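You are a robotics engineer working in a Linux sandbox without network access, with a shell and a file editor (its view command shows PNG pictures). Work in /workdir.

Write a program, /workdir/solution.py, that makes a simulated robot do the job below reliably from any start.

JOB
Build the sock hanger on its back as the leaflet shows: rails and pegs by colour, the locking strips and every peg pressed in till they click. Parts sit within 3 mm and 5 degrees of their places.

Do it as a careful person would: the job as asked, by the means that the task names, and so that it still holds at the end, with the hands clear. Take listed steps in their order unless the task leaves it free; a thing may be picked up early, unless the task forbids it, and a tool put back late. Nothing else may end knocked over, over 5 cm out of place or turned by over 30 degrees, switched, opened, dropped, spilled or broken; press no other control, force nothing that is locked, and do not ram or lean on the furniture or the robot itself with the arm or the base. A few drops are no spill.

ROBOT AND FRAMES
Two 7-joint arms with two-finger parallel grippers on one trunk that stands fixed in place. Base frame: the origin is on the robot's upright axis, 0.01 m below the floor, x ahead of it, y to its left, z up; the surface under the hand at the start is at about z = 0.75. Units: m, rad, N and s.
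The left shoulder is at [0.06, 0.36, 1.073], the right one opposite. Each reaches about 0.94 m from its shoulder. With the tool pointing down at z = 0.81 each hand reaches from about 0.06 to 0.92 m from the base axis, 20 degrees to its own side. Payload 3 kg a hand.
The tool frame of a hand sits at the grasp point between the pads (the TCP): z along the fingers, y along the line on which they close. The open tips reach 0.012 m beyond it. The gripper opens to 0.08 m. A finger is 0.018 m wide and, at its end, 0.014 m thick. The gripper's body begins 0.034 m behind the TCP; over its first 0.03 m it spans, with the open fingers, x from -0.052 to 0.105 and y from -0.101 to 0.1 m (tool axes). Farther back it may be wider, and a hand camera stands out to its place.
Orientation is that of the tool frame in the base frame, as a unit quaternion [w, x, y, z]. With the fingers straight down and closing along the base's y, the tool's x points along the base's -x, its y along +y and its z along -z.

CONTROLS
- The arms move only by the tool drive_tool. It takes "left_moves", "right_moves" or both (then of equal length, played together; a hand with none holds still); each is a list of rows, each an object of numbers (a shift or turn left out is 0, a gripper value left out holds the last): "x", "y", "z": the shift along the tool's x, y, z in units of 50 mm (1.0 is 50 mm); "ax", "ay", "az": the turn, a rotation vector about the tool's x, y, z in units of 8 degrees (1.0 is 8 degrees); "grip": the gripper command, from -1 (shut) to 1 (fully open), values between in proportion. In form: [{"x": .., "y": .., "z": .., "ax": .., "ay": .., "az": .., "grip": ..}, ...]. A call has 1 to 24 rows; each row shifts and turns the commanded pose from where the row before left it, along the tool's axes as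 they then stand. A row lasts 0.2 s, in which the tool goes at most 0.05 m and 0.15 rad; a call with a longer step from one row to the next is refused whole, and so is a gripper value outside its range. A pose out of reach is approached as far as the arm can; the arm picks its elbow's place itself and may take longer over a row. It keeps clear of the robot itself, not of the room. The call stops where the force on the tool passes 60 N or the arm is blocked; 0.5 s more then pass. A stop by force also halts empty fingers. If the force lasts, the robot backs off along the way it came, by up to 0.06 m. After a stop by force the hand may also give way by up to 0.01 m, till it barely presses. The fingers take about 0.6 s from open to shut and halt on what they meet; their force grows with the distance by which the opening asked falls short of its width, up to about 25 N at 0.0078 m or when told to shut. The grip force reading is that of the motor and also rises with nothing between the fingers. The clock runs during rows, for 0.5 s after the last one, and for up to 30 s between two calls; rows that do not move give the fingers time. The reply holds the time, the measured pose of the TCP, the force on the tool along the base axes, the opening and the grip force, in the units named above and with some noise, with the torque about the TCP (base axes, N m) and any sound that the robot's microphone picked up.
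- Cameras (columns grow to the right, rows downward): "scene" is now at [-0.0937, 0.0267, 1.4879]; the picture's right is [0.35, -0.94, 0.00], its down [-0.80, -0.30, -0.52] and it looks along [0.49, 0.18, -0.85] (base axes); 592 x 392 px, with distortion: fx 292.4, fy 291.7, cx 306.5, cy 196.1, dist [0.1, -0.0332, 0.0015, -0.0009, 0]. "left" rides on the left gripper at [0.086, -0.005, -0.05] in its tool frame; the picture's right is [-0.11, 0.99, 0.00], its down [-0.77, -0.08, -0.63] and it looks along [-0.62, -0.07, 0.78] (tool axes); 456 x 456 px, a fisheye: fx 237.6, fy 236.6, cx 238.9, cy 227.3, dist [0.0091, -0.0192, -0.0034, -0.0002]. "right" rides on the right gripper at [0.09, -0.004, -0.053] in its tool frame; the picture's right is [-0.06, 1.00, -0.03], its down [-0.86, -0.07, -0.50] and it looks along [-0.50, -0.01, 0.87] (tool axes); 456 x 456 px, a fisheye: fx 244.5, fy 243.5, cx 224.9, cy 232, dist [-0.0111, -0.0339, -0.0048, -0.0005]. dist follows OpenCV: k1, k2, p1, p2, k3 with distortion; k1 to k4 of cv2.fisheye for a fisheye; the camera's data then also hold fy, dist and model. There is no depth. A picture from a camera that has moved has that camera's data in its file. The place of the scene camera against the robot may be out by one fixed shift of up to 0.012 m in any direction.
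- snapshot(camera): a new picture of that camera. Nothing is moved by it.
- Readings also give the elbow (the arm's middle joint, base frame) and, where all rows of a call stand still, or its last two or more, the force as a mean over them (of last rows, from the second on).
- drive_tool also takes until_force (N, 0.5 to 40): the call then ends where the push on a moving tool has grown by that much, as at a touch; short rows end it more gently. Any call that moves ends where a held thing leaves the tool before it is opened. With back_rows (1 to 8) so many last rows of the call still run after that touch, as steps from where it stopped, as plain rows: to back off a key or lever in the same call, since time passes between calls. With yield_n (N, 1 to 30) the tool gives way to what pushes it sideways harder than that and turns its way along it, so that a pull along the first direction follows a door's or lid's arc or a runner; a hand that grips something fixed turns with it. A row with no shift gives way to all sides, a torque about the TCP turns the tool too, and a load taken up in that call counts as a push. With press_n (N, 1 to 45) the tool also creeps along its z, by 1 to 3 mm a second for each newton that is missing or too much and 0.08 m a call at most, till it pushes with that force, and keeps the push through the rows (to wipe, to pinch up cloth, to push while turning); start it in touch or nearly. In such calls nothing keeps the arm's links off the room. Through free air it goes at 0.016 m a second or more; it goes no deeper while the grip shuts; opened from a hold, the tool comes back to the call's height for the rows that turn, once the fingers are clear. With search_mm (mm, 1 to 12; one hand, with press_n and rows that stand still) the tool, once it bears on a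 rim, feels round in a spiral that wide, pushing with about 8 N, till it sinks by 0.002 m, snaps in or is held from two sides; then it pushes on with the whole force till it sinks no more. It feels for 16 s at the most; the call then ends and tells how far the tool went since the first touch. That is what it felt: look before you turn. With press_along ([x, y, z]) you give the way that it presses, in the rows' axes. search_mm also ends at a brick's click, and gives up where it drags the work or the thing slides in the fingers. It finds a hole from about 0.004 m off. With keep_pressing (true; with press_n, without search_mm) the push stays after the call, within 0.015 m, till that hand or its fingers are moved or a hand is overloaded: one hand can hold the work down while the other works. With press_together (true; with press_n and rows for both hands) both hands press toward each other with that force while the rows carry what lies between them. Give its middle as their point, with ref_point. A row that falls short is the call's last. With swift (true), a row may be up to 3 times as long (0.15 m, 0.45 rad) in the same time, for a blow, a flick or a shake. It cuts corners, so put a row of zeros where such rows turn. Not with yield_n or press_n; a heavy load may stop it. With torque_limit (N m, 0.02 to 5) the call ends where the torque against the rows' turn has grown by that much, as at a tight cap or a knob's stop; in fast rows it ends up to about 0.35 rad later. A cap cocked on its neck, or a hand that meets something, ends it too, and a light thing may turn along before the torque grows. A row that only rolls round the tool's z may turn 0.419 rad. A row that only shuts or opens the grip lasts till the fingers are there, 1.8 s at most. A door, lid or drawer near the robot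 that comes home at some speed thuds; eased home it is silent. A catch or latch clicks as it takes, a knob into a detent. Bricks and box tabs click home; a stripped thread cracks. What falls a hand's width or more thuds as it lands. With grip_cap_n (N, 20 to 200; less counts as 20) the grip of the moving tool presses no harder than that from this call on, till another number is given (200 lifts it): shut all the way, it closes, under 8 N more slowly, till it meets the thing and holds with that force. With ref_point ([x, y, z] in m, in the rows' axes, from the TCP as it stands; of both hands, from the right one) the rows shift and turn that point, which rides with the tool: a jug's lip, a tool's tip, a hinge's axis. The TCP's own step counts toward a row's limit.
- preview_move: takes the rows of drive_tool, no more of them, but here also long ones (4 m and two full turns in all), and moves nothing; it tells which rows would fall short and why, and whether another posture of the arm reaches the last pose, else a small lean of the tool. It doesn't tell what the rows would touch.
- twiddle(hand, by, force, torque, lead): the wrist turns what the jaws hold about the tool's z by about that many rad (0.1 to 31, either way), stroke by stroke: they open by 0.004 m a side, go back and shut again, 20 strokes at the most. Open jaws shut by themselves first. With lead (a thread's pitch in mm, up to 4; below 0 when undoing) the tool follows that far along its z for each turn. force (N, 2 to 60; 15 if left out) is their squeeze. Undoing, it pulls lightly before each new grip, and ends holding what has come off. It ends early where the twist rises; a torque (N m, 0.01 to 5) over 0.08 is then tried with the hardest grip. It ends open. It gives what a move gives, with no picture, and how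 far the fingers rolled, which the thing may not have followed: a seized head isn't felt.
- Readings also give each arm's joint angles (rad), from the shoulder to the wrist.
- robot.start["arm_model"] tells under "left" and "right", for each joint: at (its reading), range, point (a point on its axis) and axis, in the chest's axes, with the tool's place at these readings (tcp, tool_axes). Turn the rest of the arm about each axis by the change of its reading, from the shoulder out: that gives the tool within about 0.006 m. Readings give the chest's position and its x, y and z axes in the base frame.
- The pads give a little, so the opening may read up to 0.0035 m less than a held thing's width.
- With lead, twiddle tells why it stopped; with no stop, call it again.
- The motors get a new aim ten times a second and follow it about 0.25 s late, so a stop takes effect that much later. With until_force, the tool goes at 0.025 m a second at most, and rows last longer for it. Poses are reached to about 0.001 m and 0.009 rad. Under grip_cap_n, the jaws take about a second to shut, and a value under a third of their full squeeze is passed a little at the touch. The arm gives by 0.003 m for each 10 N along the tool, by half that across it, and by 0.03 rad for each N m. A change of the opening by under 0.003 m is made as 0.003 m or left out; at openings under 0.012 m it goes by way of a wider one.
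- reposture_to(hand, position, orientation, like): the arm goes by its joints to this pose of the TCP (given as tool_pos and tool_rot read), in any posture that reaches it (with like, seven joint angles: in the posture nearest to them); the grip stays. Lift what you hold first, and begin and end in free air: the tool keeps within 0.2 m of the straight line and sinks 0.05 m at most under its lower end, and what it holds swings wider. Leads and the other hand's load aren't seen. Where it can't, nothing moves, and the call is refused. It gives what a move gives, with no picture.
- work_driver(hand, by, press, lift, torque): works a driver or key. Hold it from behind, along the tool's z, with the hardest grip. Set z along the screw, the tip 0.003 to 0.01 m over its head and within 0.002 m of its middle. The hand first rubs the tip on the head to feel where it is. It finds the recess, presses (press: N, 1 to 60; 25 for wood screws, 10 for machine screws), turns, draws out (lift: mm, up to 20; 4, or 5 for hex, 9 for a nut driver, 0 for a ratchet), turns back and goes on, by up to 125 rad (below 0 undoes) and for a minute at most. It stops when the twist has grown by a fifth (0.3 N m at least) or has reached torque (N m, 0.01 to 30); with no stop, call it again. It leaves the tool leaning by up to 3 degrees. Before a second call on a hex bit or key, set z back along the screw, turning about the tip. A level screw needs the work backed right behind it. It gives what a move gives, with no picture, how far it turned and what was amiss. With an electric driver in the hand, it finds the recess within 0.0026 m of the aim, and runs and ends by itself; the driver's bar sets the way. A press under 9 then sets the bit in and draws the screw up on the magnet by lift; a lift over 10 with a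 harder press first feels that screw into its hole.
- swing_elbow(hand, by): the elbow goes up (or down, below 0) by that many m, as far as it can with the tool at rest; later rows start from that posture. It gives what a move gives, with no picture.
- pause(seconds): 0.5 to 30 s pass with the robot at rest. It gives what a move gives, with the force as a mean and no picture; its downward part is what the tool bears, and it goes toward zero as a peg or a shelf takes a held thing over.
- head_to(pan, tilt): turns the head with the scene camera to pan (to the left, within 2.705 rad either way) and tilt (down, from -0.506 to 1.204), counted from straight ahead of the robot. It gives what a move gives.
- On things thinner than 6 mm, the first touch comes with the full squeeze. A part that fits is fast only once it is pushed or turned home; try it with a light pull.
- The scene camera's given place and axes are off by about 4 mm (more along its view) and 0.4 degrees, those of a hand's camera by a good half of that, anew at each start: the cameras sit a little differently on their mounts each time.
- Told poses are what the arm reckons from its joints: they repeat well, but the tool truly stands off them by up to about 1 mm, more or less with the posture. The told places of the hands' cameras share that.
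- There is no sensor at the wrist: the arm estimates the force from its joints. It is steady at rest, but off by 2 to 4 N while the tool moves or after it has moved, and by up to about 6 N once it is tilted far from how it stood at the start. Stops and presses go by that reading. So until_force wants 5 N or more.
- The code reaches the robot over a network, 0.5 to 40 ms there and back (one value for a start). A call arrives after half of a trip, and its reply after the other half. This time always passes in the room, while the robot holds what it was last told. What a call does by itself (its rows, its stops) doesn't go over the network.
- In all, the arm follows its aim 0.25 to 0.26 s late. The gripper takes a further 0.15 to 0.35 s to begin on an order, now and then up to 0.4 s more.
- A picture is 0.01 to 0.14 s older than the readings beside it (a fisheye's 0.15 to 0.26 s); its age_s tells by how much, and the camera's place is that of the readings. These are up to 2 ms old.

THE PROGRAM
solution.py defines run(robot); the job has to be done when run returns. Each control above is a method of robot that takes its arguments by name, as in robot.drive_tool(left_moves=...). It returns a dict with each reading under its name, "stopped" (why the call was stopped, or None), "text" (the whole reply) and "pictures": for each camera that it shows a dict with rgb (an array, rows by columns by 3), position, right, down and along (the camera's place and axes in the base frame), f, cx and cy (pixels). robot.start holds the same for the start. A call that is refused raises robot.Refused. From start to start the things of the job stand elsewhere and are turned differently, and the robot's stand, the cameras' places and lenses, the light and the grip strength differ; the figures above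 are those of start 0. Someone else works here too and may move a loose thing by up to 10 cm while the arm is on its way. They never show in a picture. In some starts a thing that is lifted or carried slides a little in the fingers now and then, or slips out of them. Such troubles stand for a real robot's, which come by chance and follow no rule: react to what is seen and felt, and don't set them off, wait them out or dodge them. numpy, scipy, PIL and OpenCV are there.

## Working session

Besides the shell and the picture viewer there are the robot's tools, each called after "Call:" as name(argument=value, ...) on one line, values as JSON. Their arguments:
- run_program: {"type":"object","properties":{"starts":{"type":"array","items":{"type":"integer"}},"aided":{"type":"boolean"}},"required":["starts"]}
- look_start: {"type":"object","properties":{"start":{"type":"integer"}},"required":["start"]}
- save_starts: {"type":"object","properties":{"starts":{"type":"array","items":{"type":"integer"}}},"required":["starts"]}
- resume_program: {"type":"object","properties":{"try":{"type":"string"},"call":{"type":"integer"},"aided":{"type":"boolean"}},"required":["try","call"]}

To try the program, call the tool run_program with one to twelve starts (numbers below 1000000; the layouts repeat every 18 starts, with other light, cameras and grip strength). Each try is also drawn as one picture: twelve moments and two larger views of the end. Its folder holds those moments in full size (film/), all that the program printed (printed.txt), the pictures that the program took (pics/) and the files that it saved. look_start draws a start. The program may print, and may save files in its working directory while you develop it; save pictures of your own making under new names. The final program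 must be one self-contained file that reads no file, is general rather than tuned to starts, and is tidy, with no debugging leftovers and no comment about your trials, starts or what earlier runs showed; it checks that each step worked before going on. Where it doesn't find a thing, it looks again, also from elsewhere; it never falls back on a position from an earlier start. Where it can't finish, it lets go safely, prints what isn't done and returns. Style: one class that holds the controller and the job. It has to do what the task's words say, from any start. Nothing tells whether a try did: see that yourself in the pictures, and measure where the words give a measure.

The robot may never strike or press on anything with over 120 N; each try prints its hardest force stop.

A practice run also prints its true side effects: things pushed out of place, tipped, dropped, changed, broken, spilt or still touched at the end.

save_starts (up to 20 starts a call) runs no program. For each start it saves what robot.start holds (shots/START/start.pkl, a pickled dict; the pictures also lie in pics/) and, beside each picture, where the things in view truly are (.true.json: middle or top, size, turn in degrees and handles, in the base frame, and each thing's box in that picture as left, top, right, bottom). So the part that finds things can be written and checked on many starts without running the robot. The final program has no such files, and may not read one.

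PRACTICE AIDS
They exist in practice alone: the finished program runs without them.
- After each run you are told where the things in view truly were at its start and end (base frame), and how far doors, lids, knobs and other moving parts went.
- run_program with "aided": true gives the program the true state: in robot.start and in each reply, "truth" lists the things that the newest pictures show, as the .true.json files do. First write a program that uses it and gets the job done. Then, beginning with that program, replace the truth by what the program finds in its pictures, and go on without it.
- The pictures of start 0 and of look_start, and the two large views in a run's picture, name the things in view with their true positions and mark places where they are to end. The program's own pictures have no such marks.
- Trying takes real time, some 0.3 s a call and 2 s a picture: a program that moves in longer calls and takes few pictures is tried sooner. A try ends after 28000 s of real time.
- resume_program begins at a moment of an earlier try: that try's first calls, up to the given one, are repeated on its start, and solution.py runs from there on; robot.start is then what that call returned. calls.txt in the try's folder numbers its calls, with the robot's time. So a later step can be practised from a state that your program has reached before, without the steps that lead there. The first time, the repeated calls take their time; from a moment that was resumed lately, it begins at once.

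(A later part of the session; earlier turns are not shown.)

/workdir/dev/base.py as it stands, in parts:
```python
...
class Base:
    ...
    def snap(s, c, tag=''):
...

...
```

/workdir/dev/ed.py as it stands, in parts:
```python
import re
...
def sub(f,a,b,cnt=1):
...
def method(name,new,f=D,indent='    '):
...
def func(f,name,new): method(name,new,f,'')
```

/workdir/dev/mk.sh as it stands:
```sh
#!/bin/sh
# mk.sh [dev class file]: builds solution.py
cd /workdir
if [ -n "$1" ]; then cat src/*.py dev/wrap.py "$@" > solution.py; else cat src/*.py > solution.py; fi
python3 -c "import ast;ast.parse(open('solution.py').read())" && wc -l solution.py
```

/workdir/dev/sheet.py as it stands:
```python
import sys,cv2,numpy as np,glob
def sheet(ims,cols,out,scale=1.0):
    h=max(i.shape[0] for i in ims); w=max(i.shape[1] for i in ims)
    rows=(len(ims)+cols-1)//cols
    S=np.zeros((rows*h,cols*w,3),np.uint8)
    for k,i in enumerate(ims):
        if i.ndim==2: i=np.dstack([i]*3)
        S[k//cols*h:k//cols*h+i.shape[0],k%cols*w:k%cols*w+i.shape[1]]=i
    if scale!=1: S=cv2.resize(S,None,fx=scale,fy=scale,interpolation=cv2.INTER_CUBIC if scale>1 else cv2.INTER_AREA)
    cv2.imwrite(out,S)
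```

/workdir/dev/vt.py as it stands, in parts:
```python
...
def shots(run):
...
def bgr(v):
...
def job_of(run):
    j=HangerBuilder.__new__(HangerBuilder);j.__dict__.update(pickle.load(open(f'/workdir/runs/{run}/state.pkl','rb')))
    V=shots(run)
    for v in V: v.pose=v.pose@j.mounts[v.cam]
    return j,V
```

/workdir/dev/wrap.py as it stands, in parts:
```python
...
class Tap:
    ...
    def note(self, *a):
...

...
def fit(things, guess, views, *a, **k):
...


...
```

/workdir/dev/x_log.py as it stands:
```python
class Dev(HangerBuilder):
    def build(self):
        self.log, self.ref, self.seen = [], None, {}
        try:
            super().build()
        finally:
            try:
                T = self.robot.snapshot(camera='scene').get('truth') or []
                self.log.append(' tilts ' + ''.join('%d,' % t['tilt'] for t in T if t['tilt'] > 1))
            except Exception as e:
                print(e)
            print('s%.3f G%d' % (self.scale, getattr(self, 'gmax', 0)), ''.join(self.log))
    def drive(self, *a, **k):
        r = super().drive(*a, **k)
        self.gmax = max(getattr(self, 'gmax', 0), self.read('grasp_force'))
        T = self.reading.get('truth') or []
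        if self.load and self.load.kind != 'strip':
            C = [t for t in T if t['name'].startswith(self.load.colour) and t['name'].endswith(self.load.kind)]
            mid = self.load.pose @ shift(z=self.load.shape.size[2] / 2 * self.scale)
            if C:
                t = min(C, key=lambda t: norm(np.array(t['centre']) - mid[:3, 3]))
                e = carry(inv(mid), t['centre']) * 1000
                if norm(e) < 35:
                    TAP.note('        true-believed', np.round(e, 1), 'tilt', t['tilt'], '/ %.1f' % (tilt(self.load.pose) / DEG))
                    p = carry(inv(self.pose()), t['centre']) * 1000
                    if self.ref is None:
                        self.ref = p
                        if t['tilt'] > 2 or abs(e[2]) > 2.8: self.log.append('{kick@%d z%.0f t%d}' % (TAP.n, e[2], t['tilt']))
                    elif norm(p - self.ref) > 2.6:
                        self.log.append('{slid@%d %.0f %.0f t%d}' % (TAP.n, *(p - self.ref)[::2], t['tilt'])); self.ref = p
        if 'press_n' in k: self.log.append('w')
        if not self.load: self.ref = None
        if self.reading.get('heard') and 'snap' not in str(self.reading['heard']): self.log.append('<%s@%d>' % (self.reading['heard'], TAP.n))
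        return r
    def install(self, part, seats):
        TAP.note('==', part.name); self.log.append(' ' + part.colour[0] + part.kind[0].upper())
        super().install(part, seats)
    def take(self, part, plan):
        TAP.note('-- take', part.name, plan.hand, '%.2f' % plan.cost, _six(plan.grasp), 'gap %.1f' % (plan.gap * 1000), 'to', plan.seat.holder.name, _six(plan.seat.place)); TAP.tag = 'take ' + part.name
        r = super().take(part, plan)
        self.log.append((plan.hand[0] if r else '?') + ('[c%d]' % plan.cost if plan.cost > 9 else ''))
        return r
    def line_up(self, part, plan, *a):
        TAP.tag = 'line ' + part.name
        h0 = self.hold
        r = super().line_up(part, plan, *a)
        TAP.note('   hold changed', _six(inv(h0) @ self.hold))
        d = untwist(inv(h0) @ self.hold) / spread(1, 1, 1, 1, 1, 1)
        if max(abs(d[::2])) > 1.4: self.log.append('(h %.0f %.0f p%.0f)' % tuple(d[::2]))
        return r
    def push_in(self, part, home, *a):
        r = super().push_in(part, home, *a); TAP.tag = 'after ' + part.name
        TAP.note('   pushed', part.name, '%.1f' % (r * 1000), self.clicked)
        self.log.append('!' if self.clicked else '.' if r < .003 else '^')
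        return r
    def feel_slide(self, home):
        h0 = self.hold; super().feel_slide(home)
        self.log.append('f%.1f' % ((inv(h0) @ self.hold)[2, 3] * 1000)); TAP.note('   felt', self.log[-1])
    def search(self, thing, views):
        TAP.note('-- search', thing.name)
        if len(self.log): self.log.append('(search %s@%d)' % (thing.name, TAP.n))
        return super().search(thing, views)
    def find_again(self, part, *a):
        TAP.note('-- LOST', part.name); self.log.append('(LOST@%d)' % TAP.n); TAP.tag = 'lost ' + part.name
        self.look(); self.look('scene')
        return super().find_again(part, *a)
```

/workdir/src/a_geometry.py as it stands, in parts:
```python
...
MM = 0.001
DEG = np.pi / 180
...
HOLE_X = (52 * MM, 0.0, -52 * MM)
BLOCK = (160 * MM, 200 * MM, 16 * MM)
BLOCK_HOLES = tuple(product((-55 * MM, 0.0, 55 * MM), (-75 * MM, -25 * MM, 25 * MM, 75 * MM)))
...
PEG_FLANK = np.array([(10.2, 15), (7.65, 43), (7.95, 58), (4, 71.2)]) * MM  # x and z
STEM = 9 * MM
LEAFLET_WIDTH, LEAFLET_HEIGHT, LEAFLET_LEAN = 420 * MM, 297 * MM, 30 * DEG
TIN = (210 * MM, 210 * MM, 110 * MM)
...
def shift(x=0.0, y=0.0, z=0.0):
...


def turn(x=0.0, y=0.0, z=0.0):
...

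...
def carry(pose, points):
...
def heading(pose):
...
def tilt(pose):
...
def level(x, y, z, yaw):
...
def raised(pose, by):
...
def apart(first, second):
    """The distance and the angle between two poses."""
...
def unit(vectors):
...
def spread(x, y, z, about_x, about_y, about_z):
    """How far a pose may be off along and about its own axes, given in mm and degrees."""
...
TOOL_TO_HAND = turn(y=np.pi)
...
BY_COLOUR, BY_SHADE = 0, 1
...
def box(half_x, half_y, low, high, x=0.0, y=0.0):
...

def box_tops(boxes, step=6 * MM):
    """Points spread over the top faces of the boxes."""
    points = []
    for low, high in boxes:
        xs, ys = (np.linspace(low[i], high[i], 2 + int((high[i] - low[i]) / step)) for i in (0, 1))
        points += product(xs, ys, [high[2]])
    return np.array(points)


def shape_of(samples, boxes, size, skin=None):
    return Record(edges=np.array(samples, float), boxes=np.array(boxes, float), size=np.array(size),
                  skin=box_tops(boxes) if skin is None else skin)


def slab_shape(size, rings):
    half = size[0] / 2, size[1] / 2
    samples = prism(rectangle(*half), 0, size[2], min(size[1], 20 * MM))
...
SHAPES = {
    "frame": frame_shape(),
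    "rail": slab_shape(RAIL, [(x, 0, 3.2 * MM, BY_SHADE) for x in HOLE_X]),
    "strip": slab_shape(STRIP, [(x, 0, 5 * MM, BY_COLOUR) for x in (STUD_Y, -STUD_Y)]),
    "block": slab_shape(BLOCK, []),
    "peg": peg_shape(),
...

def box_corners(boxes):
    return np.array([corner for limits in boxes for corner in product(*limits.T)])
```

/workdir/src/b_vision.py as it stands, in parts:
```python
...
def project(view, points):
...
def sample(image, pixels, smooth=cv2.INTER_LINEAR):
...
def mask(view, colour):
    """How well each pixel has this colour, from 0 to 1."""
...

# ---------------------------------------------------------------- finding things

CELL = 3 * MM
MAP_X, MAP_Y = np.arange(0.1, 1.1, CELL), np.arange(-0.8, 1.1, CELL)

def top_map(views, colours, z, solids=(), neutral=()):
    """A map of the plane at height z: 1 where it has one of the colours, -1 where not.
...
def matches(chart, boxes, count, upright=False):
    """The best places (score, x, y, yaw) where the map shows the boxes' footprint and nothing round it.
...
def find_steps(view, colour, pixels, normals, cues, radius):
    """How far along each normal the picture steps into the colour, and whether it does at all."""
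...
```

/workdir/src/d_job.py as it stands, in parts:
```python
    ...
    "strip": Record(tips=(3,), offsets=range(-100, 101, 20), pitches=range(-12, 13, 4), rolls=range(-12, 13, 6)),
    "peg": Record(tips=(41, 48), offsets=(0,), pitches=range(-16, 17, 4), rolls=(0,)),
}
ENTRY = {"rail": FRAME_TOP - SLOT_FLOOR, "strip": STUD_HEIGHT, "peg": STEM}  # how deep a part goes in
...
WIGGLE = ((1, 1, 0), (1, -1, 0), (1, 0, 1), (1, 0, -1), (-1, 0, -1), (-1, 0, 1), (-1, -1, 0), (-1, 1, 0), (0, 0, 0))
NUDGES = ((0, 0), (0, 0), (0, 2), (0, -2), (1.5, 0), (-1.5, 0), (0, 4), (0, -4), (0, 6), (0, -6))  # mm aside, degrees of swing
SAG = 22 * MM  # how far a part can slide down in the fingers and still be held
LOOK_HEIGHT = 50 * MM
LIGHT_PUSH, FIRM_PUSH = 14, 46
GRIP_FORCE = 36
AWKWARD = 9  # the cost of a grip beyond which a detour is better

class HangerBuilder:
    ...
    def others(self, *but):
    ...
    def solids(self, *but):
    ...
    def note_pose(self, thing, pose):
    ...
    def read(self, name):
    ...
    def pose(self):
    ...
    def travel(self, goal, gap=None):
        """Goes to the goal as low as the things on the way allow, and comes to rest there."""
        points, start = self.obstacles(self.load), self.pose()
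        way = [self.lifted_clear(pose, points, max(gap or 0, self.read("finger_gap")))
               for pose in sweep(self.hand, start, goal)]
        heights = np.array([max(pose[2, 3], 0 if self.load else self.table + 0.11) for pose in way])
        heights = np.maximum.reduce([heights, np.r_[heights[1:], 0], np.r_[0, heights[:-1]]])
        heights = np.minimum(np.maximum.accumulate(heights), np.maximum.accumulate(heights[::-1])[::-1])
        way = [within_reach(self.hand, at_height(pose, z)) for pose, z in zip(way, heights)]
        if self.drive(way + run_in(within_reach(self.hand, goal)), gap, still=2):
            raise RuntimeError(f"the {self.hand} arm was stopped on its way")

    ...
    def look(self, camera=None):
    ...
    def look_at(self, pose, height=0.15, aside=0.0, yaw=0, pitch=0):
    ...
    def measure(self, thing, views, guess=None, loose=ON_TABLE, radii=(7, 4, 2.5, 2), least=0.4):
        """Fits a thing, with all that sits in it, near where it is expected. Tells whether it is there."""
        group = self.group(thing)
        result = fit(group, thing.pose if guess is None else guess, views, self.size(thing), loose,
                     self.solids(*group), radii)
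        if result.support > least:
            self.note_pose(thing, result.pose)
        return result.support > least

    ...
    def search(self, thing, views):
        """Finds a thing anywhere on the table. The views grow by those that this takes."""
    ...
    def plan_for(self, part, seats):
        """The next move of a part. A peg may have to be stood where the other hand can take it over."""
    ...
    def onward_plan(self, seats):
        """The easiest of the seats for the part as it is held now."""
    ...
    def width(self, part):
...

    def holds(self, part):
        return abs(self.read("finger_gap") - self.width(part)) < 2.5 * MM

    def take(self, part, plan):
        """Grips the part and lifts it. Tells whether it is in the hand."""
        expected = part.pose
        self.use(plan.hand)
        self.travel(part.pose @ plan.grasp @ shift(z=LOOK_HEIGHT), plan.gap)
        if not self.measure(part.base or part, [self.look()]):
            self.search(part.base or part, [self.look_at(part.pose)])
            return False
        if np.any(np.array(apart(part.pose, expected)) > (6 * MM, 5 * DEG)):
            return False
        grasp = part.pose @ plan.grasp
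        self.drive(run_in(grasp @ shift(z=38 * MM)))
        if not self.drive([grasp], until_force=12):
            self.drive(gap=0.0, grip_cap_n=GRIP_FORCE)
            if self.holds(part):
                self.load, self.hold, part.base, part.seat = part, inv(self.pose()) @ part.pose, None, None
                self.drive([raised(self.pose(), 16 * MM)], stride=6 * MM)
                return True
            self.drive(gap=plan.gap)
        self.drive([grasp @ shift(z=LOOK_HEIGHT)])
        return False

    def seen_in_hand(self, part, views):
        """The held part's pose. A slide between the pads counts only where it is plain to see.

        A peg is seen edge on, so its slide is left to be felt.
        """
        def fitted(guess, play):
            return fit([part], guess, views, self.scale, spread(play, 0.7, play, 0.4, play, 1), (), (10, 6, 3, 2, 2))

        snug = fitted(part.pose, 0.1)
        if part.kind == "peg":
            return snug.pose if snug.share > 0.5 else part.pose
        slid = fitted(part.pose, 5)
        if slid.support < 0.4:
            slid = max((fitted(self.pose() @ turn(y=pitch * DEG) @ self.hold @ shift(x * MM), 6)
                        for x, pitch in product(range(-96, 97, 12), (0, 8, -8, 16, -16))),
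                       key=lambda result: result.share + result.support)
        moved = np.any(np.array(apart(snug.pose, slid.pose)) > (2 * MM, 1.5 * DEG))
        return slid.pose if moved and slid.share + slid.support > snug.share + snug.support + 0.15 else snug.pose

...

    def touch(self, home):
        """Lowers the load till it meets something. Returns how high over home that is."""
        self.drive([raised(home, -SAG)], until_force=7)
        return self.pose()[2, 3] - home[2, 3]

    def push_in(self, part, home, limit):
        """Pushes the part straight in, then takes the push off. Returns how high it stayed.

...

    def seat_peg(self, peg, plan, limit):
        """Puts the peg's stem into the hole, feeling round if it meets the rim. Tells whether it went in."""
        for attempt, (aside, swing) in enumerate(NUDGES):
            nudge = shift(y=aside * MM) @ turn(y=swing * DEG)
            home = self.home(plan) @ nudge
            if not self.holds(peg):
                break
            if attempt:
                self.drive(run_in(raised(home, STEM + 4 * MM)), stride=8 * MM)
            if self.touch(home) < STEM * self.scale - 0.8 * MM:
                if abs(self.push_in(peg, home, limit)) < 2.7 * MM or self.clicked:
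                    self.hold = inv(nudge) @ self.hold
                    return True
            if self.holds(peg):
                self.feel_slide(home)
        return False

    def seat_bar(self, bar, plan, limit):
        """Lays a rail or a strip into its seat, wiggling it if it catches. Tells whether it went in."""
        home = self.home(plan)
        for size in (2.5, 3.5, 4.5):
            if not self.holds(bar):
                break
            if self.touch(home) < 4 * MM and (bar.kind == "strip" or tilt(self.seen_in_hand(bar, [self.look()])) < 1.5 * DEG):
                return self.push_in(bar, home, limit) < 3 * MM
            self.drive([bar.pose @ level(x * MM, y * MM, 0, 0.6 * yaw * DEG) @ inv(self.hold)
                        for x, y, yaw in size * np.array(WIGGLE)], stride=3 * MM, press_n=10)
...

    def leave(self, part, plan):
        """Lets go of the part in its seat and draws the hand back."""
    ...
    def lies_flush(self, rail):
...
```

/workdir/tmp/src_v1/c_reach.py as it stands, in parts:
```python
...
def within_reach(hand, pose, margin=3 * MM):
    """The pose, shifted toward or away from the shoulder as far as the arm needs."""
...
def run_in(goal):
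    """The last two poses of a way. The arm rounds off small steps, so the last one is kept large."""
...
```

```bash
cd /workdir && python3 dev/tr.py 022_start36 "== blue rail" 24 | grep -v " fit white\|hold ch" | cut -c1-150; python3 dev/tr.py 022_start44 "== blue rail" 14 | grep -v " fit \|hold ch" | cut -c1-140; grep -h "take orange" runs/02*/trace.txt | grep "^--" | sed 's/  */ /g' | cut -c15-80
```

```text
== blue rail
-- take blue rail right 3.78 [30. -0. 18.85 12.56 -0. 179.56] gap 35.0 to white frame [0. 114.92 8.51 0. 0. 0.]
103 l 23 253.6 776.5 1044.5 y 65.3 L0.4 -0.1 F [-0.3 -1.2 0.9] g25.3 0.0 
104 r 24 276.3 -80.3 895.3 y 46.4 L4.2 -3.4 F [-0.8 0.2 0.8] g35.2 0.1 
105 r 12 286.5 230.3 817.7 y 96.1 L0.3 -7.9 F [0.9 0.6 0.6] g35.2 0.0 
106 snapshot right #35 take blue rail
 fit blue rail 1 v 1 at [282.2 265.6 749.6] -84.1 d [1.18 -0.25 0.39 0. 0.11 -0.3] sup 0.84 share 0.96 n 157
107 r 2 285.9 230.6 806.1 y 96.1 L-0.1 -8.3 F [0.3 -0.3 0.7] g35.2 0.2 
108 r 1 uf12 285.2 235.7 768.4 y 95.8 L0.2 -8.1 F [-0.3 -0.3 0.3] g35.2 0.0 
109 r 1 {'grip_cap_n': 36} 285.1 235.6 768.1 y 95.8 L0.2 -8.1 F [-0.3 -0.2 0.5] g16.3 28.3 
110 r 3 285.6 235.9 784.0 y 95.8 L0.2 -8.1 F [-1.2 -0.8 -0.7] g16.3 28.1  | [-0. 0.3 0.3] t0/0.1
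111 r 17 385.7 374.9 826.0 y 14.6 L0.0 -8.7 F [0.1 -0.5 -1.0] g16.3 27.4  | [-1.1 -0.3 0.] t1/0.6
112 snapshot right #36 line blue rail
 fit blue rail 1 v 1 at [414.9 382.9 807.7] -165.4 d [0.04 -0.52 -0.06 0.1 0.05 -0.13] sup 0.58 share 0.78 n 129
 fit blue rail 1 v 1 at [416.1 383.1 807.1] -165.5 d [-1.11 -0.46 -0.68 0.06 0.24 -0.2] sup 0.74 share 0.82 n 130
113 r 6 386.6 374.5 810.9 y 14.6 L0.4 -8.5 F [0.5 0.5 -0.8] g16.3 27.8  | [-1.1 0.9 0.3] t0/0.5
114 r 2 uf7 387.4 375.9 781.8 y 14.4 L0.3 -8.7 F [-0.3 0.7 0.2] g16.3 28.1 STOP  | [-1.2 1.2 2.3] t4/0.7
115 r 16 {'press_n': 10} 390.1 377.0 781.3 y 14.7 L0.4 -8.5 F [2.1 0.6 10.0] g16.3 27.8  | [-0.8 0.3 2.9] t4/0.5
116 r 1 uf7 389.7 376.7 781.2 y 14.6 L0.5 -8.5 F [0.2 0.3 -0.7] g16.3 28.4 STOP  | [-1. 1.1 3.] t4/0.6
117 r 19 {'press_n': 10} 393.3 377.0 780.7 y 14.6 L0.4 -8.5 F [5.0 -1.5 10.5] g16.3 27.6  | [-1.6 0.5 3.5] t4/0.5
118 r 1 uf7 393.3 376.9 780.7 y 14.5 L0.3 -8.5 F [0.4 -1.2 0.7] g16.3 28.4 STOP  | [-1.6 0.3 3.5] t4/0.5
119 r 24 {'press_n': 10} 396.4 379.7 775.0 y 14.4 L0.6 -8.6 F [3.5 -1.9 11.3] g16.3 28.2  | [-1.2 1. 1.1] t0/0.8
120 r 4 393.9 378.0 788.6 y 14.4 L0.1 -8.1 F [-1.0 1.1 0.1] g16.3 28.3  | [-0.8 1.1 0.8] t1/0.2
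121 r 6 386.8 374.5 826.0 y 14.3 L0.5 -8.4 F [-1.0 -0.1 0.8] g16.3 28.2  | [-1. 0.6 1.2] t0/0.4
122 snapshot right #37 line blue rail
 fit blue rail 1 v 1 at [416. 382.6 807.7] -165.9 d [-0.1 -0.15 0.18 0.11 -0.19 -0.21] sup 0.57 share 0.72 n 125
 fit blue rail 1 v 1 at [416.6 382.8 807.6] -166.0 d [-0.75 -0.15 0.05 0.1 -0.18 -0.24] sup 0.74 share 0.81 n 125
123 r 6 394.9 378.1 810.8 y 14.4 L0.2 -8.8 F [-0.7 -0.5 0.5] g16.3 28.3  | [-0.8 0.4 1.] t1/0.6
124 r 2 uf7 395.7 379.7 780.7 y 14.4 L0.1 -9.1 F [-3.2 0.8 1.3] g16.3 28.0 STOP  | [-0.8 1. 2.9] t4/1.0
125 r 16 {'press_n': 10} 398.9 379.7 780.3 y 14.6 L0.2 -8.9 F [-1.0 -2.0 12.2] g16.3 28.2  | [-0.6 1.1 3.5] t4/0.8
126 r 1 uf7 398.1 378.9 780.0 y 14.5 L0.2 -8.9 F [-0.3 0.3 0.1] g16.3 28.5 STOP  | [-0.6 0.2 3.8] t4/0.8
== blue rail
-- take blue rail left 11.51 [-60. 0. 18.94 0. -12. 0.] gap 33.8 to white frame [0. -106.86 7.92 0. 0. 0.]
108 l 12 662.8 285.0 809.2 y -30.6 L-0.0 -12.1 F [-0.6 2.4 1.9] g33.9 0.0 
109 snapshot left #36 take blue rail
110 l 2 663.7 283.3 797.1 y -29.9 L0.2 -11.8 F [-0.8 0.5 1.5] g33.9 0.1 
111 l 1 uf12 670.0 280.1 758.5 y -30.6 L-0.2 -12.0 F [0.0 1.7 0.2] g33.9 0.0 
112 l 1 {'grip_cap_n': 36} 670.1 279.9 758.6 y -30.6 L-0.3 -12.0 F [0.0 1.7 0.1] g15.0 31.1 
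113 l 3 670.3 279.6 774.9 y -30.6 L-0.2 -12.0 F [-0.8 1.0 0.2] g15.0 32.0  | [1.7 0.5 -1.4] t0/0.1
114 l 18 496.0 -173.1 814.6 y -12.0 L-0.3 -12.6 F [0.0 1.5 0.0] g15.0 31.5  | [1.9 0.7 -0.8] t1/0.6
115 snapshot left #37 line blue rail
116 l 6 495.4 -174.5 800.6 y -12.1 L-0.1 -12.0 F [0.7 2.1 0.4] g15.0 31.9  | [1.7 0.1 -1.2] t0/0.2
117 l 2 uf7 495.7 -175.0 769.0 y -11.9 L-0.3 -13.0 F [-0.9 -0.5 0.6] g15.0 31.7 STOP  | [2.1 0.6 2.4] t4/0.9
118 l 16 {'press_n': 10} 496.9 -175.0 767.9 y -11.5 L0.0 -11.9 F [-4.3 2.1 10.7] g15.0 31.2  | [2.1 0. 2.7] t3/0.4
119 l 1 uf7 497.3 -175.3 768.0 y -11.8 L-0.1 -12.2 F [0.4 -0.3 1.8] g15.0 31.4 STOP  | [1.8 -0.4 2.2] t3/0.3
120 snapshot left #38 line blue rail
121 l 19 {'press_n': 10} 497.5 -175.5 767.8 y -12.0 L-0.2 -12.0 F [-2.2 3.0 9.3] g15.0 31.4  | [2.6 0.2 1.6] t3/0.1
 strip 1 left 0.14 [ 0. 0. 15.02 0. 0. 0. ] gap 38.2 to white fram
 strip 2 left 0.22 [ 0. 0. 15.02 0. 0. 0. ] gap 38.2 to white fram
 strip 1 left 0.17 [ 0. 0. 14.97 0. 0. 180. ] gap 37.8 to white fr
 strip 2 left 4.72 [100. -0. 15.97 12.56 -0. 179.56] gap 37.8 to w
 strip 2 left 0.07 [ 0. 0. 15.18 0. 0. 0. ] gap 39.2 to white fram
 strip 2 left 0.07 [ 0. 0. 15.18 0. 0. 0. ] gap 39.2 to white fram
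 strip 1 left 0.16 [ 0. 0. 15.18 0. 0. 0. ] gap 39.2 to white fram
 strip 1 left 0.19 [ 0. 0. 14.94 0. 0. 0. ] gap 37.6 to white fram
 strip 2 left 0.27 [ 0. 0. 14.94 0. 0. 0. ] gap 37.6 to white fram
 strip 1 left 0.21 [ 0. 0. 15.12 0. 0. 0. ] gap 38.8 to white fram
 strip 2 left 1.63 [-40. 0. 15.12 0. 0. 0. ] gap 38.8 to white fra
 strip 1 left 0.45 [ 0. 0. 15.19 0. 0. 0. ] gap 39.3 to white fram
 strip 2 left 2.71 [ 0. 0. 18.8 -6.27 9.4 179.44] gap 39.3 to whit
 strip 1 left 0.18 [ 0. 0. 14.97 0. 0. 180. ] gap 37.8 to white fr
 strip 2 left 4.66 [100. -0. 15.97 12.56 -0. 179.56] gap 37.8 to w
 strip 2 left 0.07 [ 0. 0. 15.18 0. 0. 0. ] gap 39.2 to white fram
 strip 1 left 0.16 [ 0. 0. 15.18 0. 0. 0. ] gap 39.2 to white fram
 strip 1 left 0.19 [ 0. 0. 14.94 0. 0. 0. ] gap 37.6 to white fram
 strip 2 left 0.55 [ 0. 0. 14.94 0. 0. 0. ] gap 30.6 to white fram
```

```bash
cd /workdir && cat tmp/peg_slide.py; cat > tmp/z.py <<'E'
exec(open('/workdir/dev/vt.py').read())
ims=[]
for run,idx in (('022_start51',(50,65,-8,-3)),):
    V=shots(run)
    for i in idx: ims.append(cv2.resize(bgr(V[i])[60:300,120:320],None,fx=2,fy=2,interpolation=cv2.INTER_CUBIC)); print(V[i].tag,V[i].n)
V=[v for v in shots('022_start48') if v.tag.startswith('line') and 'peg' in v.tag and v.cam=='right']
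for v in V[::5][:4]: ims.append(cv2.resize(bgr(v)[20:260,130:330],None,fx=2,fy=2,interpolation=cv2.INTER_CUBIC))
sheet(ims,4,'/workdir/tmp/a.png',1.0)
E
python3 tmp/z.py
```

```text
def peg_slide(colour, hold, views, scale):
    """How far a held peg has slid along itself and swung about the TCP.

    The hand's camera sees it edge on, so this goes by the sight lines to its head and its tip,
    taken where they cross the hand's axis. Only what has its colour in all views is the peg.
    """
    heights = np.arange(45 * MM, -110 * MM, -0.25 * MM)
    lines = [np.c_[0 * heights, 0 * heights + hold[1, 3] + y, heights] for y in (-1.3 * MM, 1.3 * MM)]
    shown = np.min([np.max([sample(mask(view, colour), project(view, carry(view.hand, line))) for line in lines], 0)
                    for view in views], 0)
    blank = heights[shown < 0.5]
    ends = np.array([blank[blank > -15 * MM].min(initial=heights[0]), blank[blank < -15 * MM].max(initial=heights[-1])])
    eye = carry(inv(views[0].hand), views[0].pose[:3, 3])
    outline = np.insert(np.r_[PEG_FLANK, PEG_FLANK * (-1, 1)], 1, 0, axis=1) * scale

    def misses(values):
        rays = carry(turn(y=values[1] * DEG) @ hold @ shift(z=values[0] * MM), outline) - eye
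        crossings = eye[2] - eye[0] * rays[:, 2] / rays[:, 0]
        return ((crossings.max(), crossings.min()) - ends) / MM

    return least_squares(misses, (0.0, 0.0)).x * (MM, DEG)
line blue peg 1 223
line green peg 4 477
line green peg 4 730
line green peg 4 943
```

View /workdir/tmp/a.png

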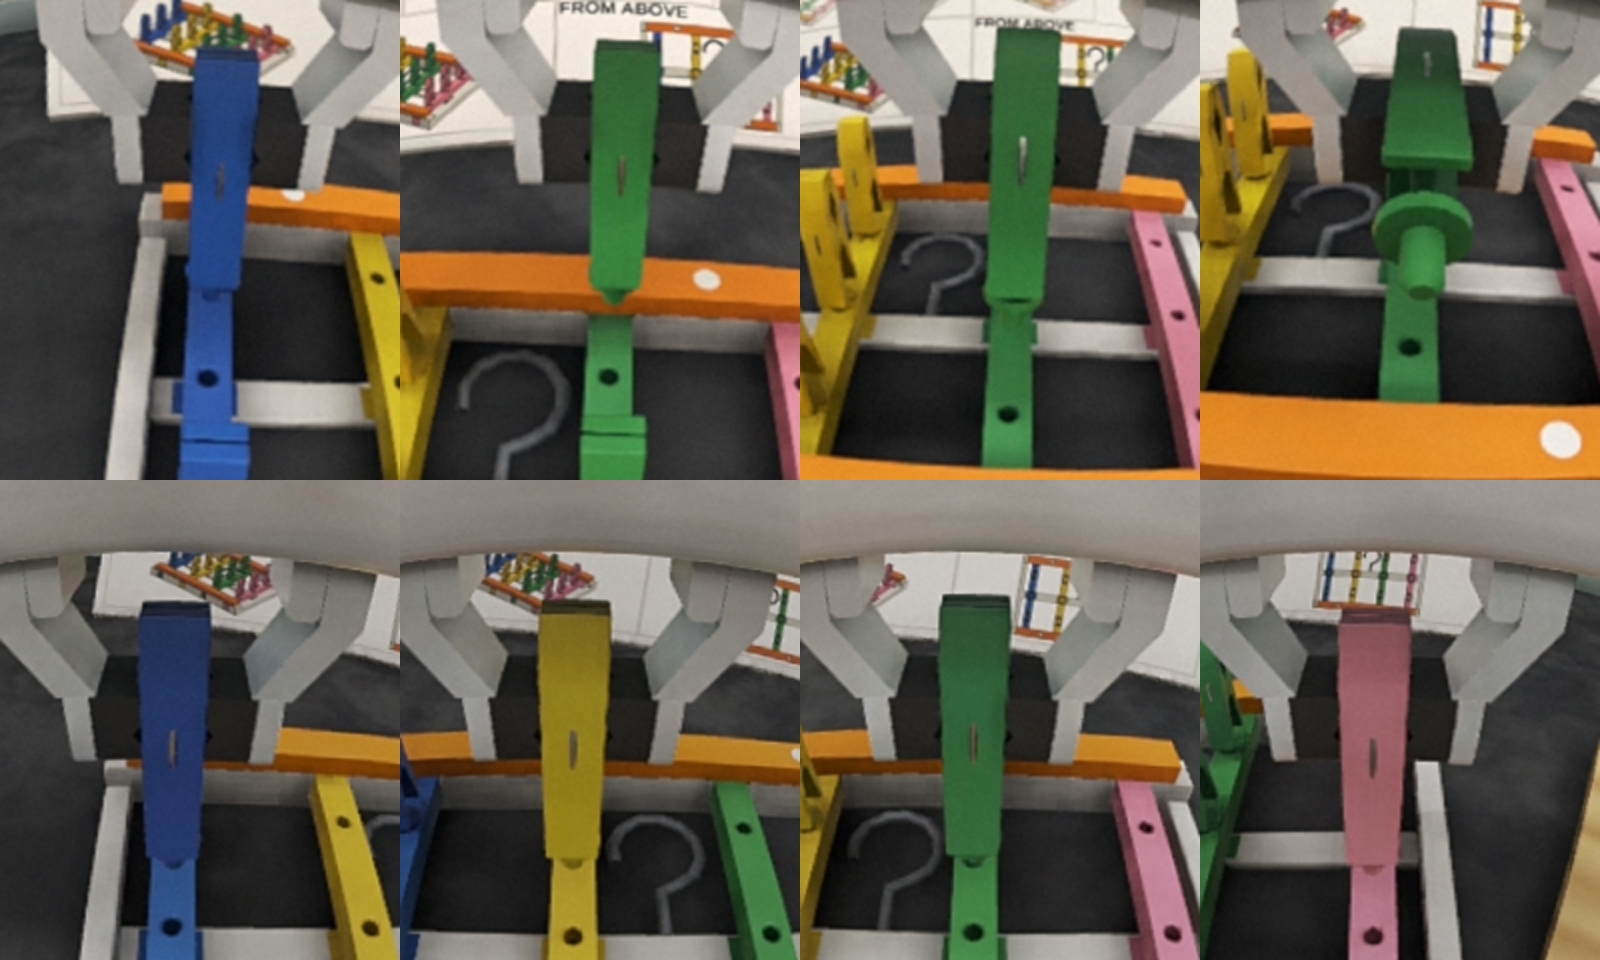

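```bash
cd /workdir && cat > tmp/xr.py <<'E'
import re,glob,numpy as np,pickle
rows=[]
for d in sorted(glob.glob('runs/022*')):
    L=open(d+'/trace.txt').read().split('\n');S=pickle.load(open(d+'/shots.pkl','rb'))
    for i,l in enumerate(L):
        m=re.match(r'\d+ snapshot (left|right) #(\d+) line (\w+) rail',l)
        if m and 'white frame' in L[i+3]:
            P=[]
            for k in (1,2,3):
                q=re.search(r'at \[(.*?)\] (\S+)',L[i+k]);P.append((np.array(q[1].split(),float),float(q[2])))
            T={t['name']:np.array(t['centre'])*1e3 for t in S[int(m[2])]['truth']}
            a=np.radians(P[2][1]);R=np.array([[np.cos(a),np.sin(a)],[-np.sin(a),np.cos(a)]])
            t=(T[m[3]+' rail']-T['hanger frame'])[:2]
            e=[R@((P[k][0]-P[2][0])[:2]-t) for k in (0,1)]
            w=any('press_n' in x for x in L[i:i+14])
            rows.append(np.r_[e[0],e[1],w]);print(d[-2:],m[1][0],m[3][0],np.round(rows[-1],1),end=' | ')
rows=np.array(rows);print('\n',rows.mean(0).round(2),np.sqrt((rows**2).mean(0)).round(2))
E
python3 tmp/xr.py
```

```text
36 l y [-1.4 -0.3 -1.1 -0.2  0. ] | 36 l g [ 0.1 -0.2  0.1 -0.2  0. ] | 36 l p [-0.   0.2  0.1  0.2  1. ] | 36 r b [-1.  -0.3  0.2 -0.4  1. ] | 36 r b [-0.7 -0.  -0.1  0.   1. ] | 44 l y [-0.4  0.1 -0.2  0.1  0. ] | 44 l g [-0.5 -0.1 -0.3 -0.1  0. ] | 44 l p [ 0.4 -0.3  0.7 -0.3  0. ] | 44 l b [-2.3  0.1 -1.5  0.1  1. ] | 48 l y [-0.8  0.3 -0.6  0.3  0. ] | 48 l g [-0.3 -0.8  0.1 -0.8  0. ] | 48 l b [-0.6  0.3 -0.5  0.4  0. ] | 48 l p [ 0.6  0.5 -0.5  0.5  0. ] | 51 l g [-0.9  0.1 -0.1  0.1  1. ] | 51 l y [-0.8  0.9 -0.2  0.9  0. ] | 51 l b [-0.2 -0.4  0.2 -0.4  1. ] | 51 l p [-0.9  0.8 -0.7  0.8  0. ] | 52 l y [-0.8 -0.6 -0.1 -0.6  1. ] | 52 l g [-1.  -0.4 -0.6 -0.5  1. ] | 52 l b [-0.9  0.9 -0.5  0.8  0.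 ] | 
 [-0.61  0.05 -0.27  0.03  0.4 ] [0.87 0.47 0.55 0.47 0.63]
```

```bash
cd /workdir && rm -rf tmp/src_v2 && cp -r src tmp/src_v2 && cat > tmp/e1.py <<'E'
exec(open('/workdir/dev/ed.py').read())
sub(A,"BLOCK = (160 * MM, 200 * MM, 16 * MM)","BLOCK = (160 * MM, 200 * MM, 16.3 * MM)")
sub(A,"STEM = 9 * MM\n","PEG_FOOT = np.array([(2.5, 0, 0), (7.5, 0, 9), (10.2, 0, 15)]) * MM  # corners of stem, collar and flank\nSTEM = 9 * MM\n")
open(B,'a').write('''

def peg_swing(view, colour, hold, scale):
    """The swing about the TCP that brings a held peg's tip to where the hand's camera sees it."""
    axis = project(view, carry(view.hand @ hold, np.outer(np.arange(35, -70, -0.25) * MM, (0, 0, 1))))
    down = unit(axis[-1] - axis[0])
    tip = axis[np.cumsum(sample(mask(view, colour), axis) - 0.7).argmax()]
    tip = tip - down * find_steps(view, colour, tip[None], -down[None], np.array([BY_COLOUR]), 2.5)[0]
    foot = np.r_[PEG_FOOT, PEG_FOOT * (-1, 1, 1)] * scale
    return min(np.arange(-40, 40, 0.1) * DEG, key=lambda swing: abs(
        ((project(view, carry(view.hand @ turn(y=swing) @ hold, foot)) - tip) @ down).max()))
''')
sub(D,'tips=(41, 48)','tips=(34, 41, 48)')
sub(D,"NUDGES = ((0, 0), (0, 0), (0, 2), (0, -2), (1.5, 0), (-1.5, 0), (0, 4), (0, -4), (0, 6), (0, -6))  # mm aside, degrees of swing",
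 "NUDGES = np.array([(0, 0), (0, 0), (0, 0), (1.5, 0), (-1.5, 0), (0, 1.5), (0, -1.5)]) * MM")
sub(D,'''        if self.drive(way + run_in(within_reach(self.hand, goal)), gap, still=2):
            raise''','''        stopped = self.drive(way + run_in(within_reach(self.hand, goal)), gap, still=2)
        if stopped and "left the tool" not in stopped:
            raise''')
sub(D,'''        if result.support > least:
            self.note_pose(thing, result.pose)
''','''        if thing in (self.frame, self.block):
            result.pose = level(*result.pose[:2, 3], self.table, heading(result.pose))
        if result.support > least:
            self.note_pose(thing, result.pose)
''')
method('holds','''
    def holds(self, part):
        return abs(self.read("finger_gap") - self.width(part)) < 2.5 * MM and self.read("grasp_force") > 8
''')
sub(D,'''                self.drive([raised(self.pose(), 16 * MM)], stride=6 * MM)
                return True''','''                self.drive([raised(self.pose(), 16 * MM)], stride=6 * MM)
                return True''')
method('seen_in_hand','''
    def seen_in_hand(self, part, view):
        """The held part's pose. A long slide between the pads counts only where it is plain to see.

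        A peg is seen edge on, so only its place across the pads is taken from its edges.
        """
        def fitted(guess, play):
            return fit([part], guess, [view], self.scale, spread(play, 0.7, play, 0.4, play, 1), (), (10, 6, 3, 2, 2))

        if part.kind == "peg":
            snug = fitted(part.pose, 0.1)
            return snug.pose if snug.share > 0.5 else part.pose
        snug, slid = fitted(part.pose, 0.7), fitted(part.pose, 5)
        if slid.support < 0.4:
            slid = max((fitted(self.pose() @ turn(y=pitch * DEG) @ self.hold @ shift(x * MM), 6)
                        for x, pitch in product(range(-96, 97, 12), (0, 8, -8, 16, -16))), key=merit)
        return slid.pose if merit(slid) > merit(snug) + 0.15 else snug.pose
''')
sub(B,'''

def peg_swing(''','''

def merit(result):
    return result.share + result.support


def peg_swing(''')
method('line_up','''
    def line_up(self, part, plan, aside=0.0):
        """Brings the held part over its seat and measures both in one view, which it returns."""
        holder = plan.seat.holder
        base = holder.base or holder
        self.travel(raised(self.home(plan), LOOK_HEIGHT) @ shift(y=aside))
        view = self.look()
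        if self.holds(part):
            part.pose = self.seen_in_hand(part, view)
            self.hold = inv(self.pose()) @ part.pose
            if not self.measure(base, [view]):
                self.search(base, [self.look_at(base.pose, 0.2)])
            elif holder is not base:
                self.measure(holder, [view], loose=spread(0.5, 0.5, 0.02, 0.01, 0.01, 0.3), radii=(3, 2))
        return view
''')
method('touch','''
    def touch(self, home):
        """Lowers the load till it meets something. Returns how high over home that is."""
        if self.holds(self.load):
            self.drive([raised(home, -SAG)], until_force=7)
        return self.pose()[2, 3] - home[2, 3]
''')
method('push_in','''
    def push_in(self, home, snap=(0, 0)):
        """Pushes the load straight in, then takes the push off. Returns how high it stayed.

        The push is firm only where the load resists between the two heights of `snap`. The arm
        gives way sideways under load, so every step also steers it back over the seat.
        """
        aim, limit = self.pose(), LIGHT_PUSH
        for _ in range(30):
            height, push = self.pose()[2, 3] - home[2, 3], self.read("wrist_force")[2]
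            if snap[0] < height < snap[1] and push > 7:
                limit = FIRM_PUSH
            if self.clicked or push > limit or height < -SAG or not self.holds(self.load):
                break
            goal = raised(home, height - 2.5 * MM)
            aim = goal @ inv(self.pose()) @ aim
            if self.drive([goal], still=1):
                aim = self.pose()
        self.drive([self.pose() @ inv(aim) @ self.pose()], stride=6 * MM)
        return height

    def lower_peg(self, home, snap=(0, 0)):
        self.travel(raised(home, STEM + SAG))
        self.touch(home)
        return self.push_in(home, snap)

    def lift(self, by):
        self.drive([raised(self.pose(), by)], stride=6 * MM)
''')
method('feel_slide','')
method('seat_peg','''
    def seat_peg(self, peg, plan, firm, misses):
        """Puts the peg's stem into the hole. Tells whether it went in.

        Where the tip shows out of place or has missed the hole, it is first set down beside the
        hole. That tells how far the peg has slid in the fingers; the rest is a swing.
        """
        view, rim = self.line_up(peg, plan, 25 * MM), STEM * self.scale
        if not self.holds(peg):
            return False
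        if misses or abs(peg_swing(view, peg.colour, self.hold, self.scale)) > 2.5 * DEG:
            self.hold = self.hold @ shift(z=rim - self.lower_peg(self.home(plan) @ shift(y=6 * MM * self.scale)))
            self.hold = turn(y=peg_swing(view, peg.colour, self.hold, self.scale)) @ self.hold
            self.lift(STEM)
        if tilt(self.hold) > ASKEW or not self.holds(peg):
            return False
        height = self.lower_peg(self.home(plan) @ shift(*NUDGES[misses]), (-SAG if firm else 1.5 * MM, rim - 0.9 * MM))
        return abs(height) < 2.7 * MM
''')
method('seat_bar','''
    def seat_bar(self, bar, plan):
        """Lays a rail or a strip into its seat, wiggling it if it catches. Tells whether it went in."""
        self.line_up(bar, plan)
        home = self.home(plan)
        if self.holds(bar):
            self.travel(raised(home, ENTRY[bar.kind] + SAG))
        for size in (2.5, 3.5, None):
            low = self.touch(home) < 4 * MM
            if not self.holds(bar):
                break
            if low and bar.kind == "strip":
                return self.push_in(home, (-SAG, SAG)) < 3 * MM
            if low and tilt(self.seen_in_hand(bar, self.look())) < 1.5 * DEG:
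                return self.push_in(home) < 3 * MM
            if size:
                self.drive([bar.pose @ level(x * MM, y * MM, 0, 0.6 * yaw * DEG) @ inv(self.hold)
                            for x, y, yaw in size * np.array(WIGGLE)], stride=3 * MM,
                           press_n=10, press_along=(-(home @ TOOL_TO_HAND)[2, :3]).tolist())
        return False
''')
sub(D,"                self.drive([raised(self.pose(), 16 * MM)], stride=6 * MM)\n","                self.lift(16 * MM)\n")
sub(D,"AWKWARD = 9 ","ASKEW = 25 * DEG\nAWKWARD = 9 ")
method('find_again','''
    def fallen_poses(self, part, views):
        """Poses at which the views may show a part that lies on any face, on the table or on other things."""
        for view, other in product(views, self.others(part)):
            if other.colour == part.colour or other is self.leaflet:
                blank_out(view, part.colour, carry(other.pose, other.shape.hull * self.size(other)))
        sides = [part.shape.core @ turn(x=quarter * np.pi / 2, ) for quarter in range(4)]
        boxes = np.array([box(part.shape.size.max() / 2, 8 * MM, 0, 0)]) * self.scale
        found = [(*match, z) for z in self.table + np.arange(8, 45, 9) * MM
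                 for match in matches(top_map(views, [part.colour], z, self.solids(part)), boxes, 1)]
        return [level(x, y, z, yaw + end) @ turn(y=slope * DEG) @ inv(side)
                for _, x, y, yaw, z in sorted(found)[-2:] for end, slope, side in product((0, np.pi), (0, 8, -8), sides)]

    def find_again(self, part):
        """Looks for a part that has fallen or hasn't stayed in its seat."""
        self.load = part.base = part.seat = None
        place = part.pose
        for turned in (0, 25, -25, 0):
            views = [self.look_at(place, 0.17, 0, yaw + turned, abs(yaw) / 5) for yaw in (52, 0, -52)]
            for base in (self.frame, self.block):
                self.measure(base, views)
            best = max((fit([part], guess, views, self.scale, spread(6, 6, 6, 8, 8, 8), self.solids(part), (12, 8, 5, 3, 2))
                        for guess in self.fallen_poses(part, views + [self.look("scene")])), key=merit)
            if best.share > 0.55 and best.support > 0.3:
                part.pose = best.pose
                return
            place = best.pose
        raise RuntimeError(f"the {part.name} is lost")
''')
method('install','''
    def install(self, part, seats):
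        """Puts a part into one of the seats. Where it sits loose without a click, the next seat is tried."""
        untried, firm = list(seats), False
        for _ in range(24):
            if not self.load:
                plan, misses = self.plan_for(part, untried), 0
                if not self.take(part, plan):
                    continue
                grasp = plan.grasp
            firm |= all(seat is plan.seat for seat in untried)
            self.clicked = False
            inside = self.holds(part) and (self.seat_peg(part, plan, firm, misses) if part.kind == "peg"
                                           else self.seat_bar(part, plan))
            misses = 0 if inside else misses + 1
            if self.clicked or (inside and part.kind == "rail"):
                self.leave(part, plan)
                part.done = part.kind != "rail" or self.lies_flush(part)
                if part.done:
                    return
                self.find_again(part)
            elif not self.holds(part):
                self.find_again(part)
            elif inside:
                untried = [seat for seat in untried if seat is not plan.seat] or list(seats)
                onward = self.onward_plan(untried)
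                if onward.cost > AWKWARD / 3 or apart(inv(self.hold), grasp)[0] > 5 * MM:
                    self.leave(part, plan)
                else:
                    self.lift(ENTRY[part.kind] + 8 * MM)
                    plan = onward
            else:
                self.lift(ENTRY[part.kind])
                if misses == len(NUDGES) or tilt(self.hold) > ASKEW:
                    break
        raise RuntimeError(f"the {part.name} won't go home")
''')
sub(D,"turn(x=quarter * np.pi / 2, )","turn(x=quarter * np.pi / 2)")
func(A,'shape_of','''
def shape_of(samples, boxes, size, skin=None):
    boxes, skin = np.array(boxes, float), box_tops(boxes) if skin is None else skin
    return Record(edges=np.array(samples, float), boxes=boxes, size=np.array(size), skin=skin,
                  hull=np.r_[skin, box_corners(boxes)],
                  core=shift(z=size[2] / 2) @ turn(y=-np.pi / 2 * (size[2] > size[0])))
''')
func(A,'box_corners','')
sub(A,"def box_tops(",'''def box_corners(boxes):
    return np.array([corner for limits in boxes for corner in product(*limits.T)])


def box_tops(''')
sub(B,'''

# ---------------------------------------------------------------- finding things
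''','''

def blank_out(view, colour, points):
    """Leaves it open whether the part of the picture that the points span has this colour."""
    pixels = project(view, points[carry(inv(view.pose), points)[:, 2] > 0])
    if len(pixels) > 2:
        outline = [cv2.convexHull(np.int32(pixels))]
        cv2.polylines(cv2.fillPoly(mask(view, colour), outline, 0.5), outline, True, 0.5, 5)


# ---------------------------------------------------------------- finding things
''')
sub(D,'''        for view, other in product(views, self.others(part)):
            if other''','''        views = [Record(**{**vars(view), "masks": {}}) for view in views]
        for view, other in product(views, self.others(part)):
            if other''')
s=open(A).read().rstrip('\n')+'\n';open(A,'w').write(s)

X='/workdir/dev/x_log.py'
method('push_in','''
    def push_in(self, home, snap=(0, 0)):
        part = self.load
        e = carry(inv(home), self.pose()[:3, 3]) * 1000
        r = super().push_in(home, snap); TAP.tag = 'after ' + part.name
        TAP.note('   pushed', part.name, '%.1f' % (r * 1000), self.clicked, 'first touch', np.round(e, 1))
        if part.kind == 'peg' and snap == (0, 0): self.log.append('f%.1f' % (STEM * self.scale * 1000 - r * 1000))
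        else: self.log.append('!' if self.clicked else '.' if abs(r) < .0027 else '^%.1f@%d' % (r * 1000, TAP.n))
        return r
    def seat_peg(self, peg, *a):
        r = super().seat_peg(peg, *a)
        return r
''',X) if False else None
s=open(X).read()
a=s.index('    def push_in');b=s.index('    def search')
s=s[:a]+'''    def push_in(self, home, snap=(0, 0)):
        part = self.load
        e = carry(inv(home), self.pose()[:3, 3]) * 1000
        r = super().push_in(home, snap); TAP.tag = 'after ' + part.name
        TAP.note('   pushed', part.name, '%.1f' % (r * 1000), self.clicked, 'first touch', np.round(e, 1))
        if part.kind == 'peg' and snap == (0, 0): self.log.append('f%.1f' % (STEM * self.scale * 1000 - r * 1000))
        else: self.log.append('!' if self.clicked else '.' if abs(r) < .0027 else '^%.1f@%d' % (r * 1000, TAP.n))
        return r
'''+s[b:]
s=s.replace("        self.look(); self.look('scene')\n","")
s=s.replace("        if 'press_n' in k:","        if r and 'left the tool' in r: self.log.append('<OUT@%d>' % TAP.n)\n        if 'press_n' in k:")
s=s.replace("        self.log, self.ref, self.seen = [], None, {}\n","        self.log, self.ref, self.seen = [], None, {}\n        TAP.log = self.log\n")
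s+='''

_peg_swing = peg_swing
def peg_swing(*a):
    r = _peg_swing(*a); TAP.note('   swing %.1f' % (r / DEG))
    if abs(r) > 2 * DEG: TAP.log.append('s%.0f' % (r / DEG))
    return r
'''
open(X,'w').write(s)
E
python3 tmp/e1.py && sh dev/mk.sh dev/x_log.py && cat > tmp/sw.py <<'E'
exec(open('/workdir/dev/vt.py').read())
j,V=job_of('022_start51')
v=V[65]
hold=inv(shift(z=.05217+.0008)@turn(z=np.pi))
t=time.time();print(peg_swing(v,'green',hold,j.scale)/DEG,time.time()-t)
j,V=job_of('022_start44')
p=j.strips[1];j.load=None
t=time.time();G=j.fallen_poses(p,V[43:46]);print(len(G),time.time()-t)
R=sorted((fit([p],g,V[43:45],j.scale,spread(6,6,6,8,8,8),j.solids(p),(12,8,5,3,2)) for g in G),key=merit);print(time.time()-t)
for r in R[-12:]: print(r.pose[:3,3]*1e3,'%.1f tilt %.1f  %.2f %.2f'%(heading(r.pose)/DEG,tilt(r.pose)/DEG,r.share,r.support),r.count)
E
python3 tmp/sw.py
```

```text
1339 solution.py
39.90000000000114 0.039327144622802734Traceback (most recent call last):
  File "/workdir/tmp/sw.py", line 8, in <module>
    t=time.time();G=j.fallen_poses(p,V[43:46]);print(len(G),time.time()-t)
                    ~~~~~~~~~~~~~~^^^^^^^^^^^^
  File "/workdir/src/d_job.py", line 505, in fallen_poses
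    blank_out(view, part.colour, carry(other.pose, other.shape.hull * self.size(other)))
                                                   ^^^^^^^^^^^^^^^^
AttributeError: 'types.SimpleNamespace' object has no attribute 'hull'
```

```bash
cd /workdir && sed -i 's/^    V=shots(run)\n    for v in V: v.pose=v.pose@j.mounts/XX/' dev/vt.py && python3 - <<'E'
s=open('/workdir/dev/vt.py').read()
s=s.replace("    for v in V: v.pose=v.pose@j.mounts[v.cam]\n","    for v in V: v.pose=v.pose@j.mounts[v.cam]\n    for t in j.things: t.shape=SHAPES[t.kind]\n")
open('/workdir/dev/vt.py','w').write(s)
E
python3 tmp/sw.py
```

```text
39.90000000000114 0.03679800033569336
48 14.764326572418213
17.059568881988525
[737.6  -77.15 752.41] 73.9 tilt 178.2  0.74 0.33 240
[737.6  -77.15 752.41] -106.1 tilt 178.2  0.74 0.33 240
[737.96 -77.06 740.91] 75.4 tilt 1.3  0.90 0.62 240
[737.96 -77.06 740.91] -104.6 tilt 1.3  0.90 0.62 240
[737.99 -77.07 740.88] 75.4 tilt 1.5  0.90 0.62 240
[737.99 -77.07 740.87] -104.6 tilt 1.5  0.90 0.62 240
[737.99 -77.07 740.87] 75.4 tilt 1.5  0.90 0.63 240
[737.99 -77.07 740.87] -104.6 tilt 1.5  0.90 0.63 240
[737.96 -77.05 740.9 ] 75.4 tilt 1.3  0.90 0.64 240
[737.96 -77.05 740.91] -104.6 tilt 1.3  0.90 0.64 240
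[737.96 -77.05 740.91] 75.4 tilt 1.3  0.90 0.65 240
[737.96 -77.05 740.91] -104.6 tilt 1.3  0.90 0.65 240
```

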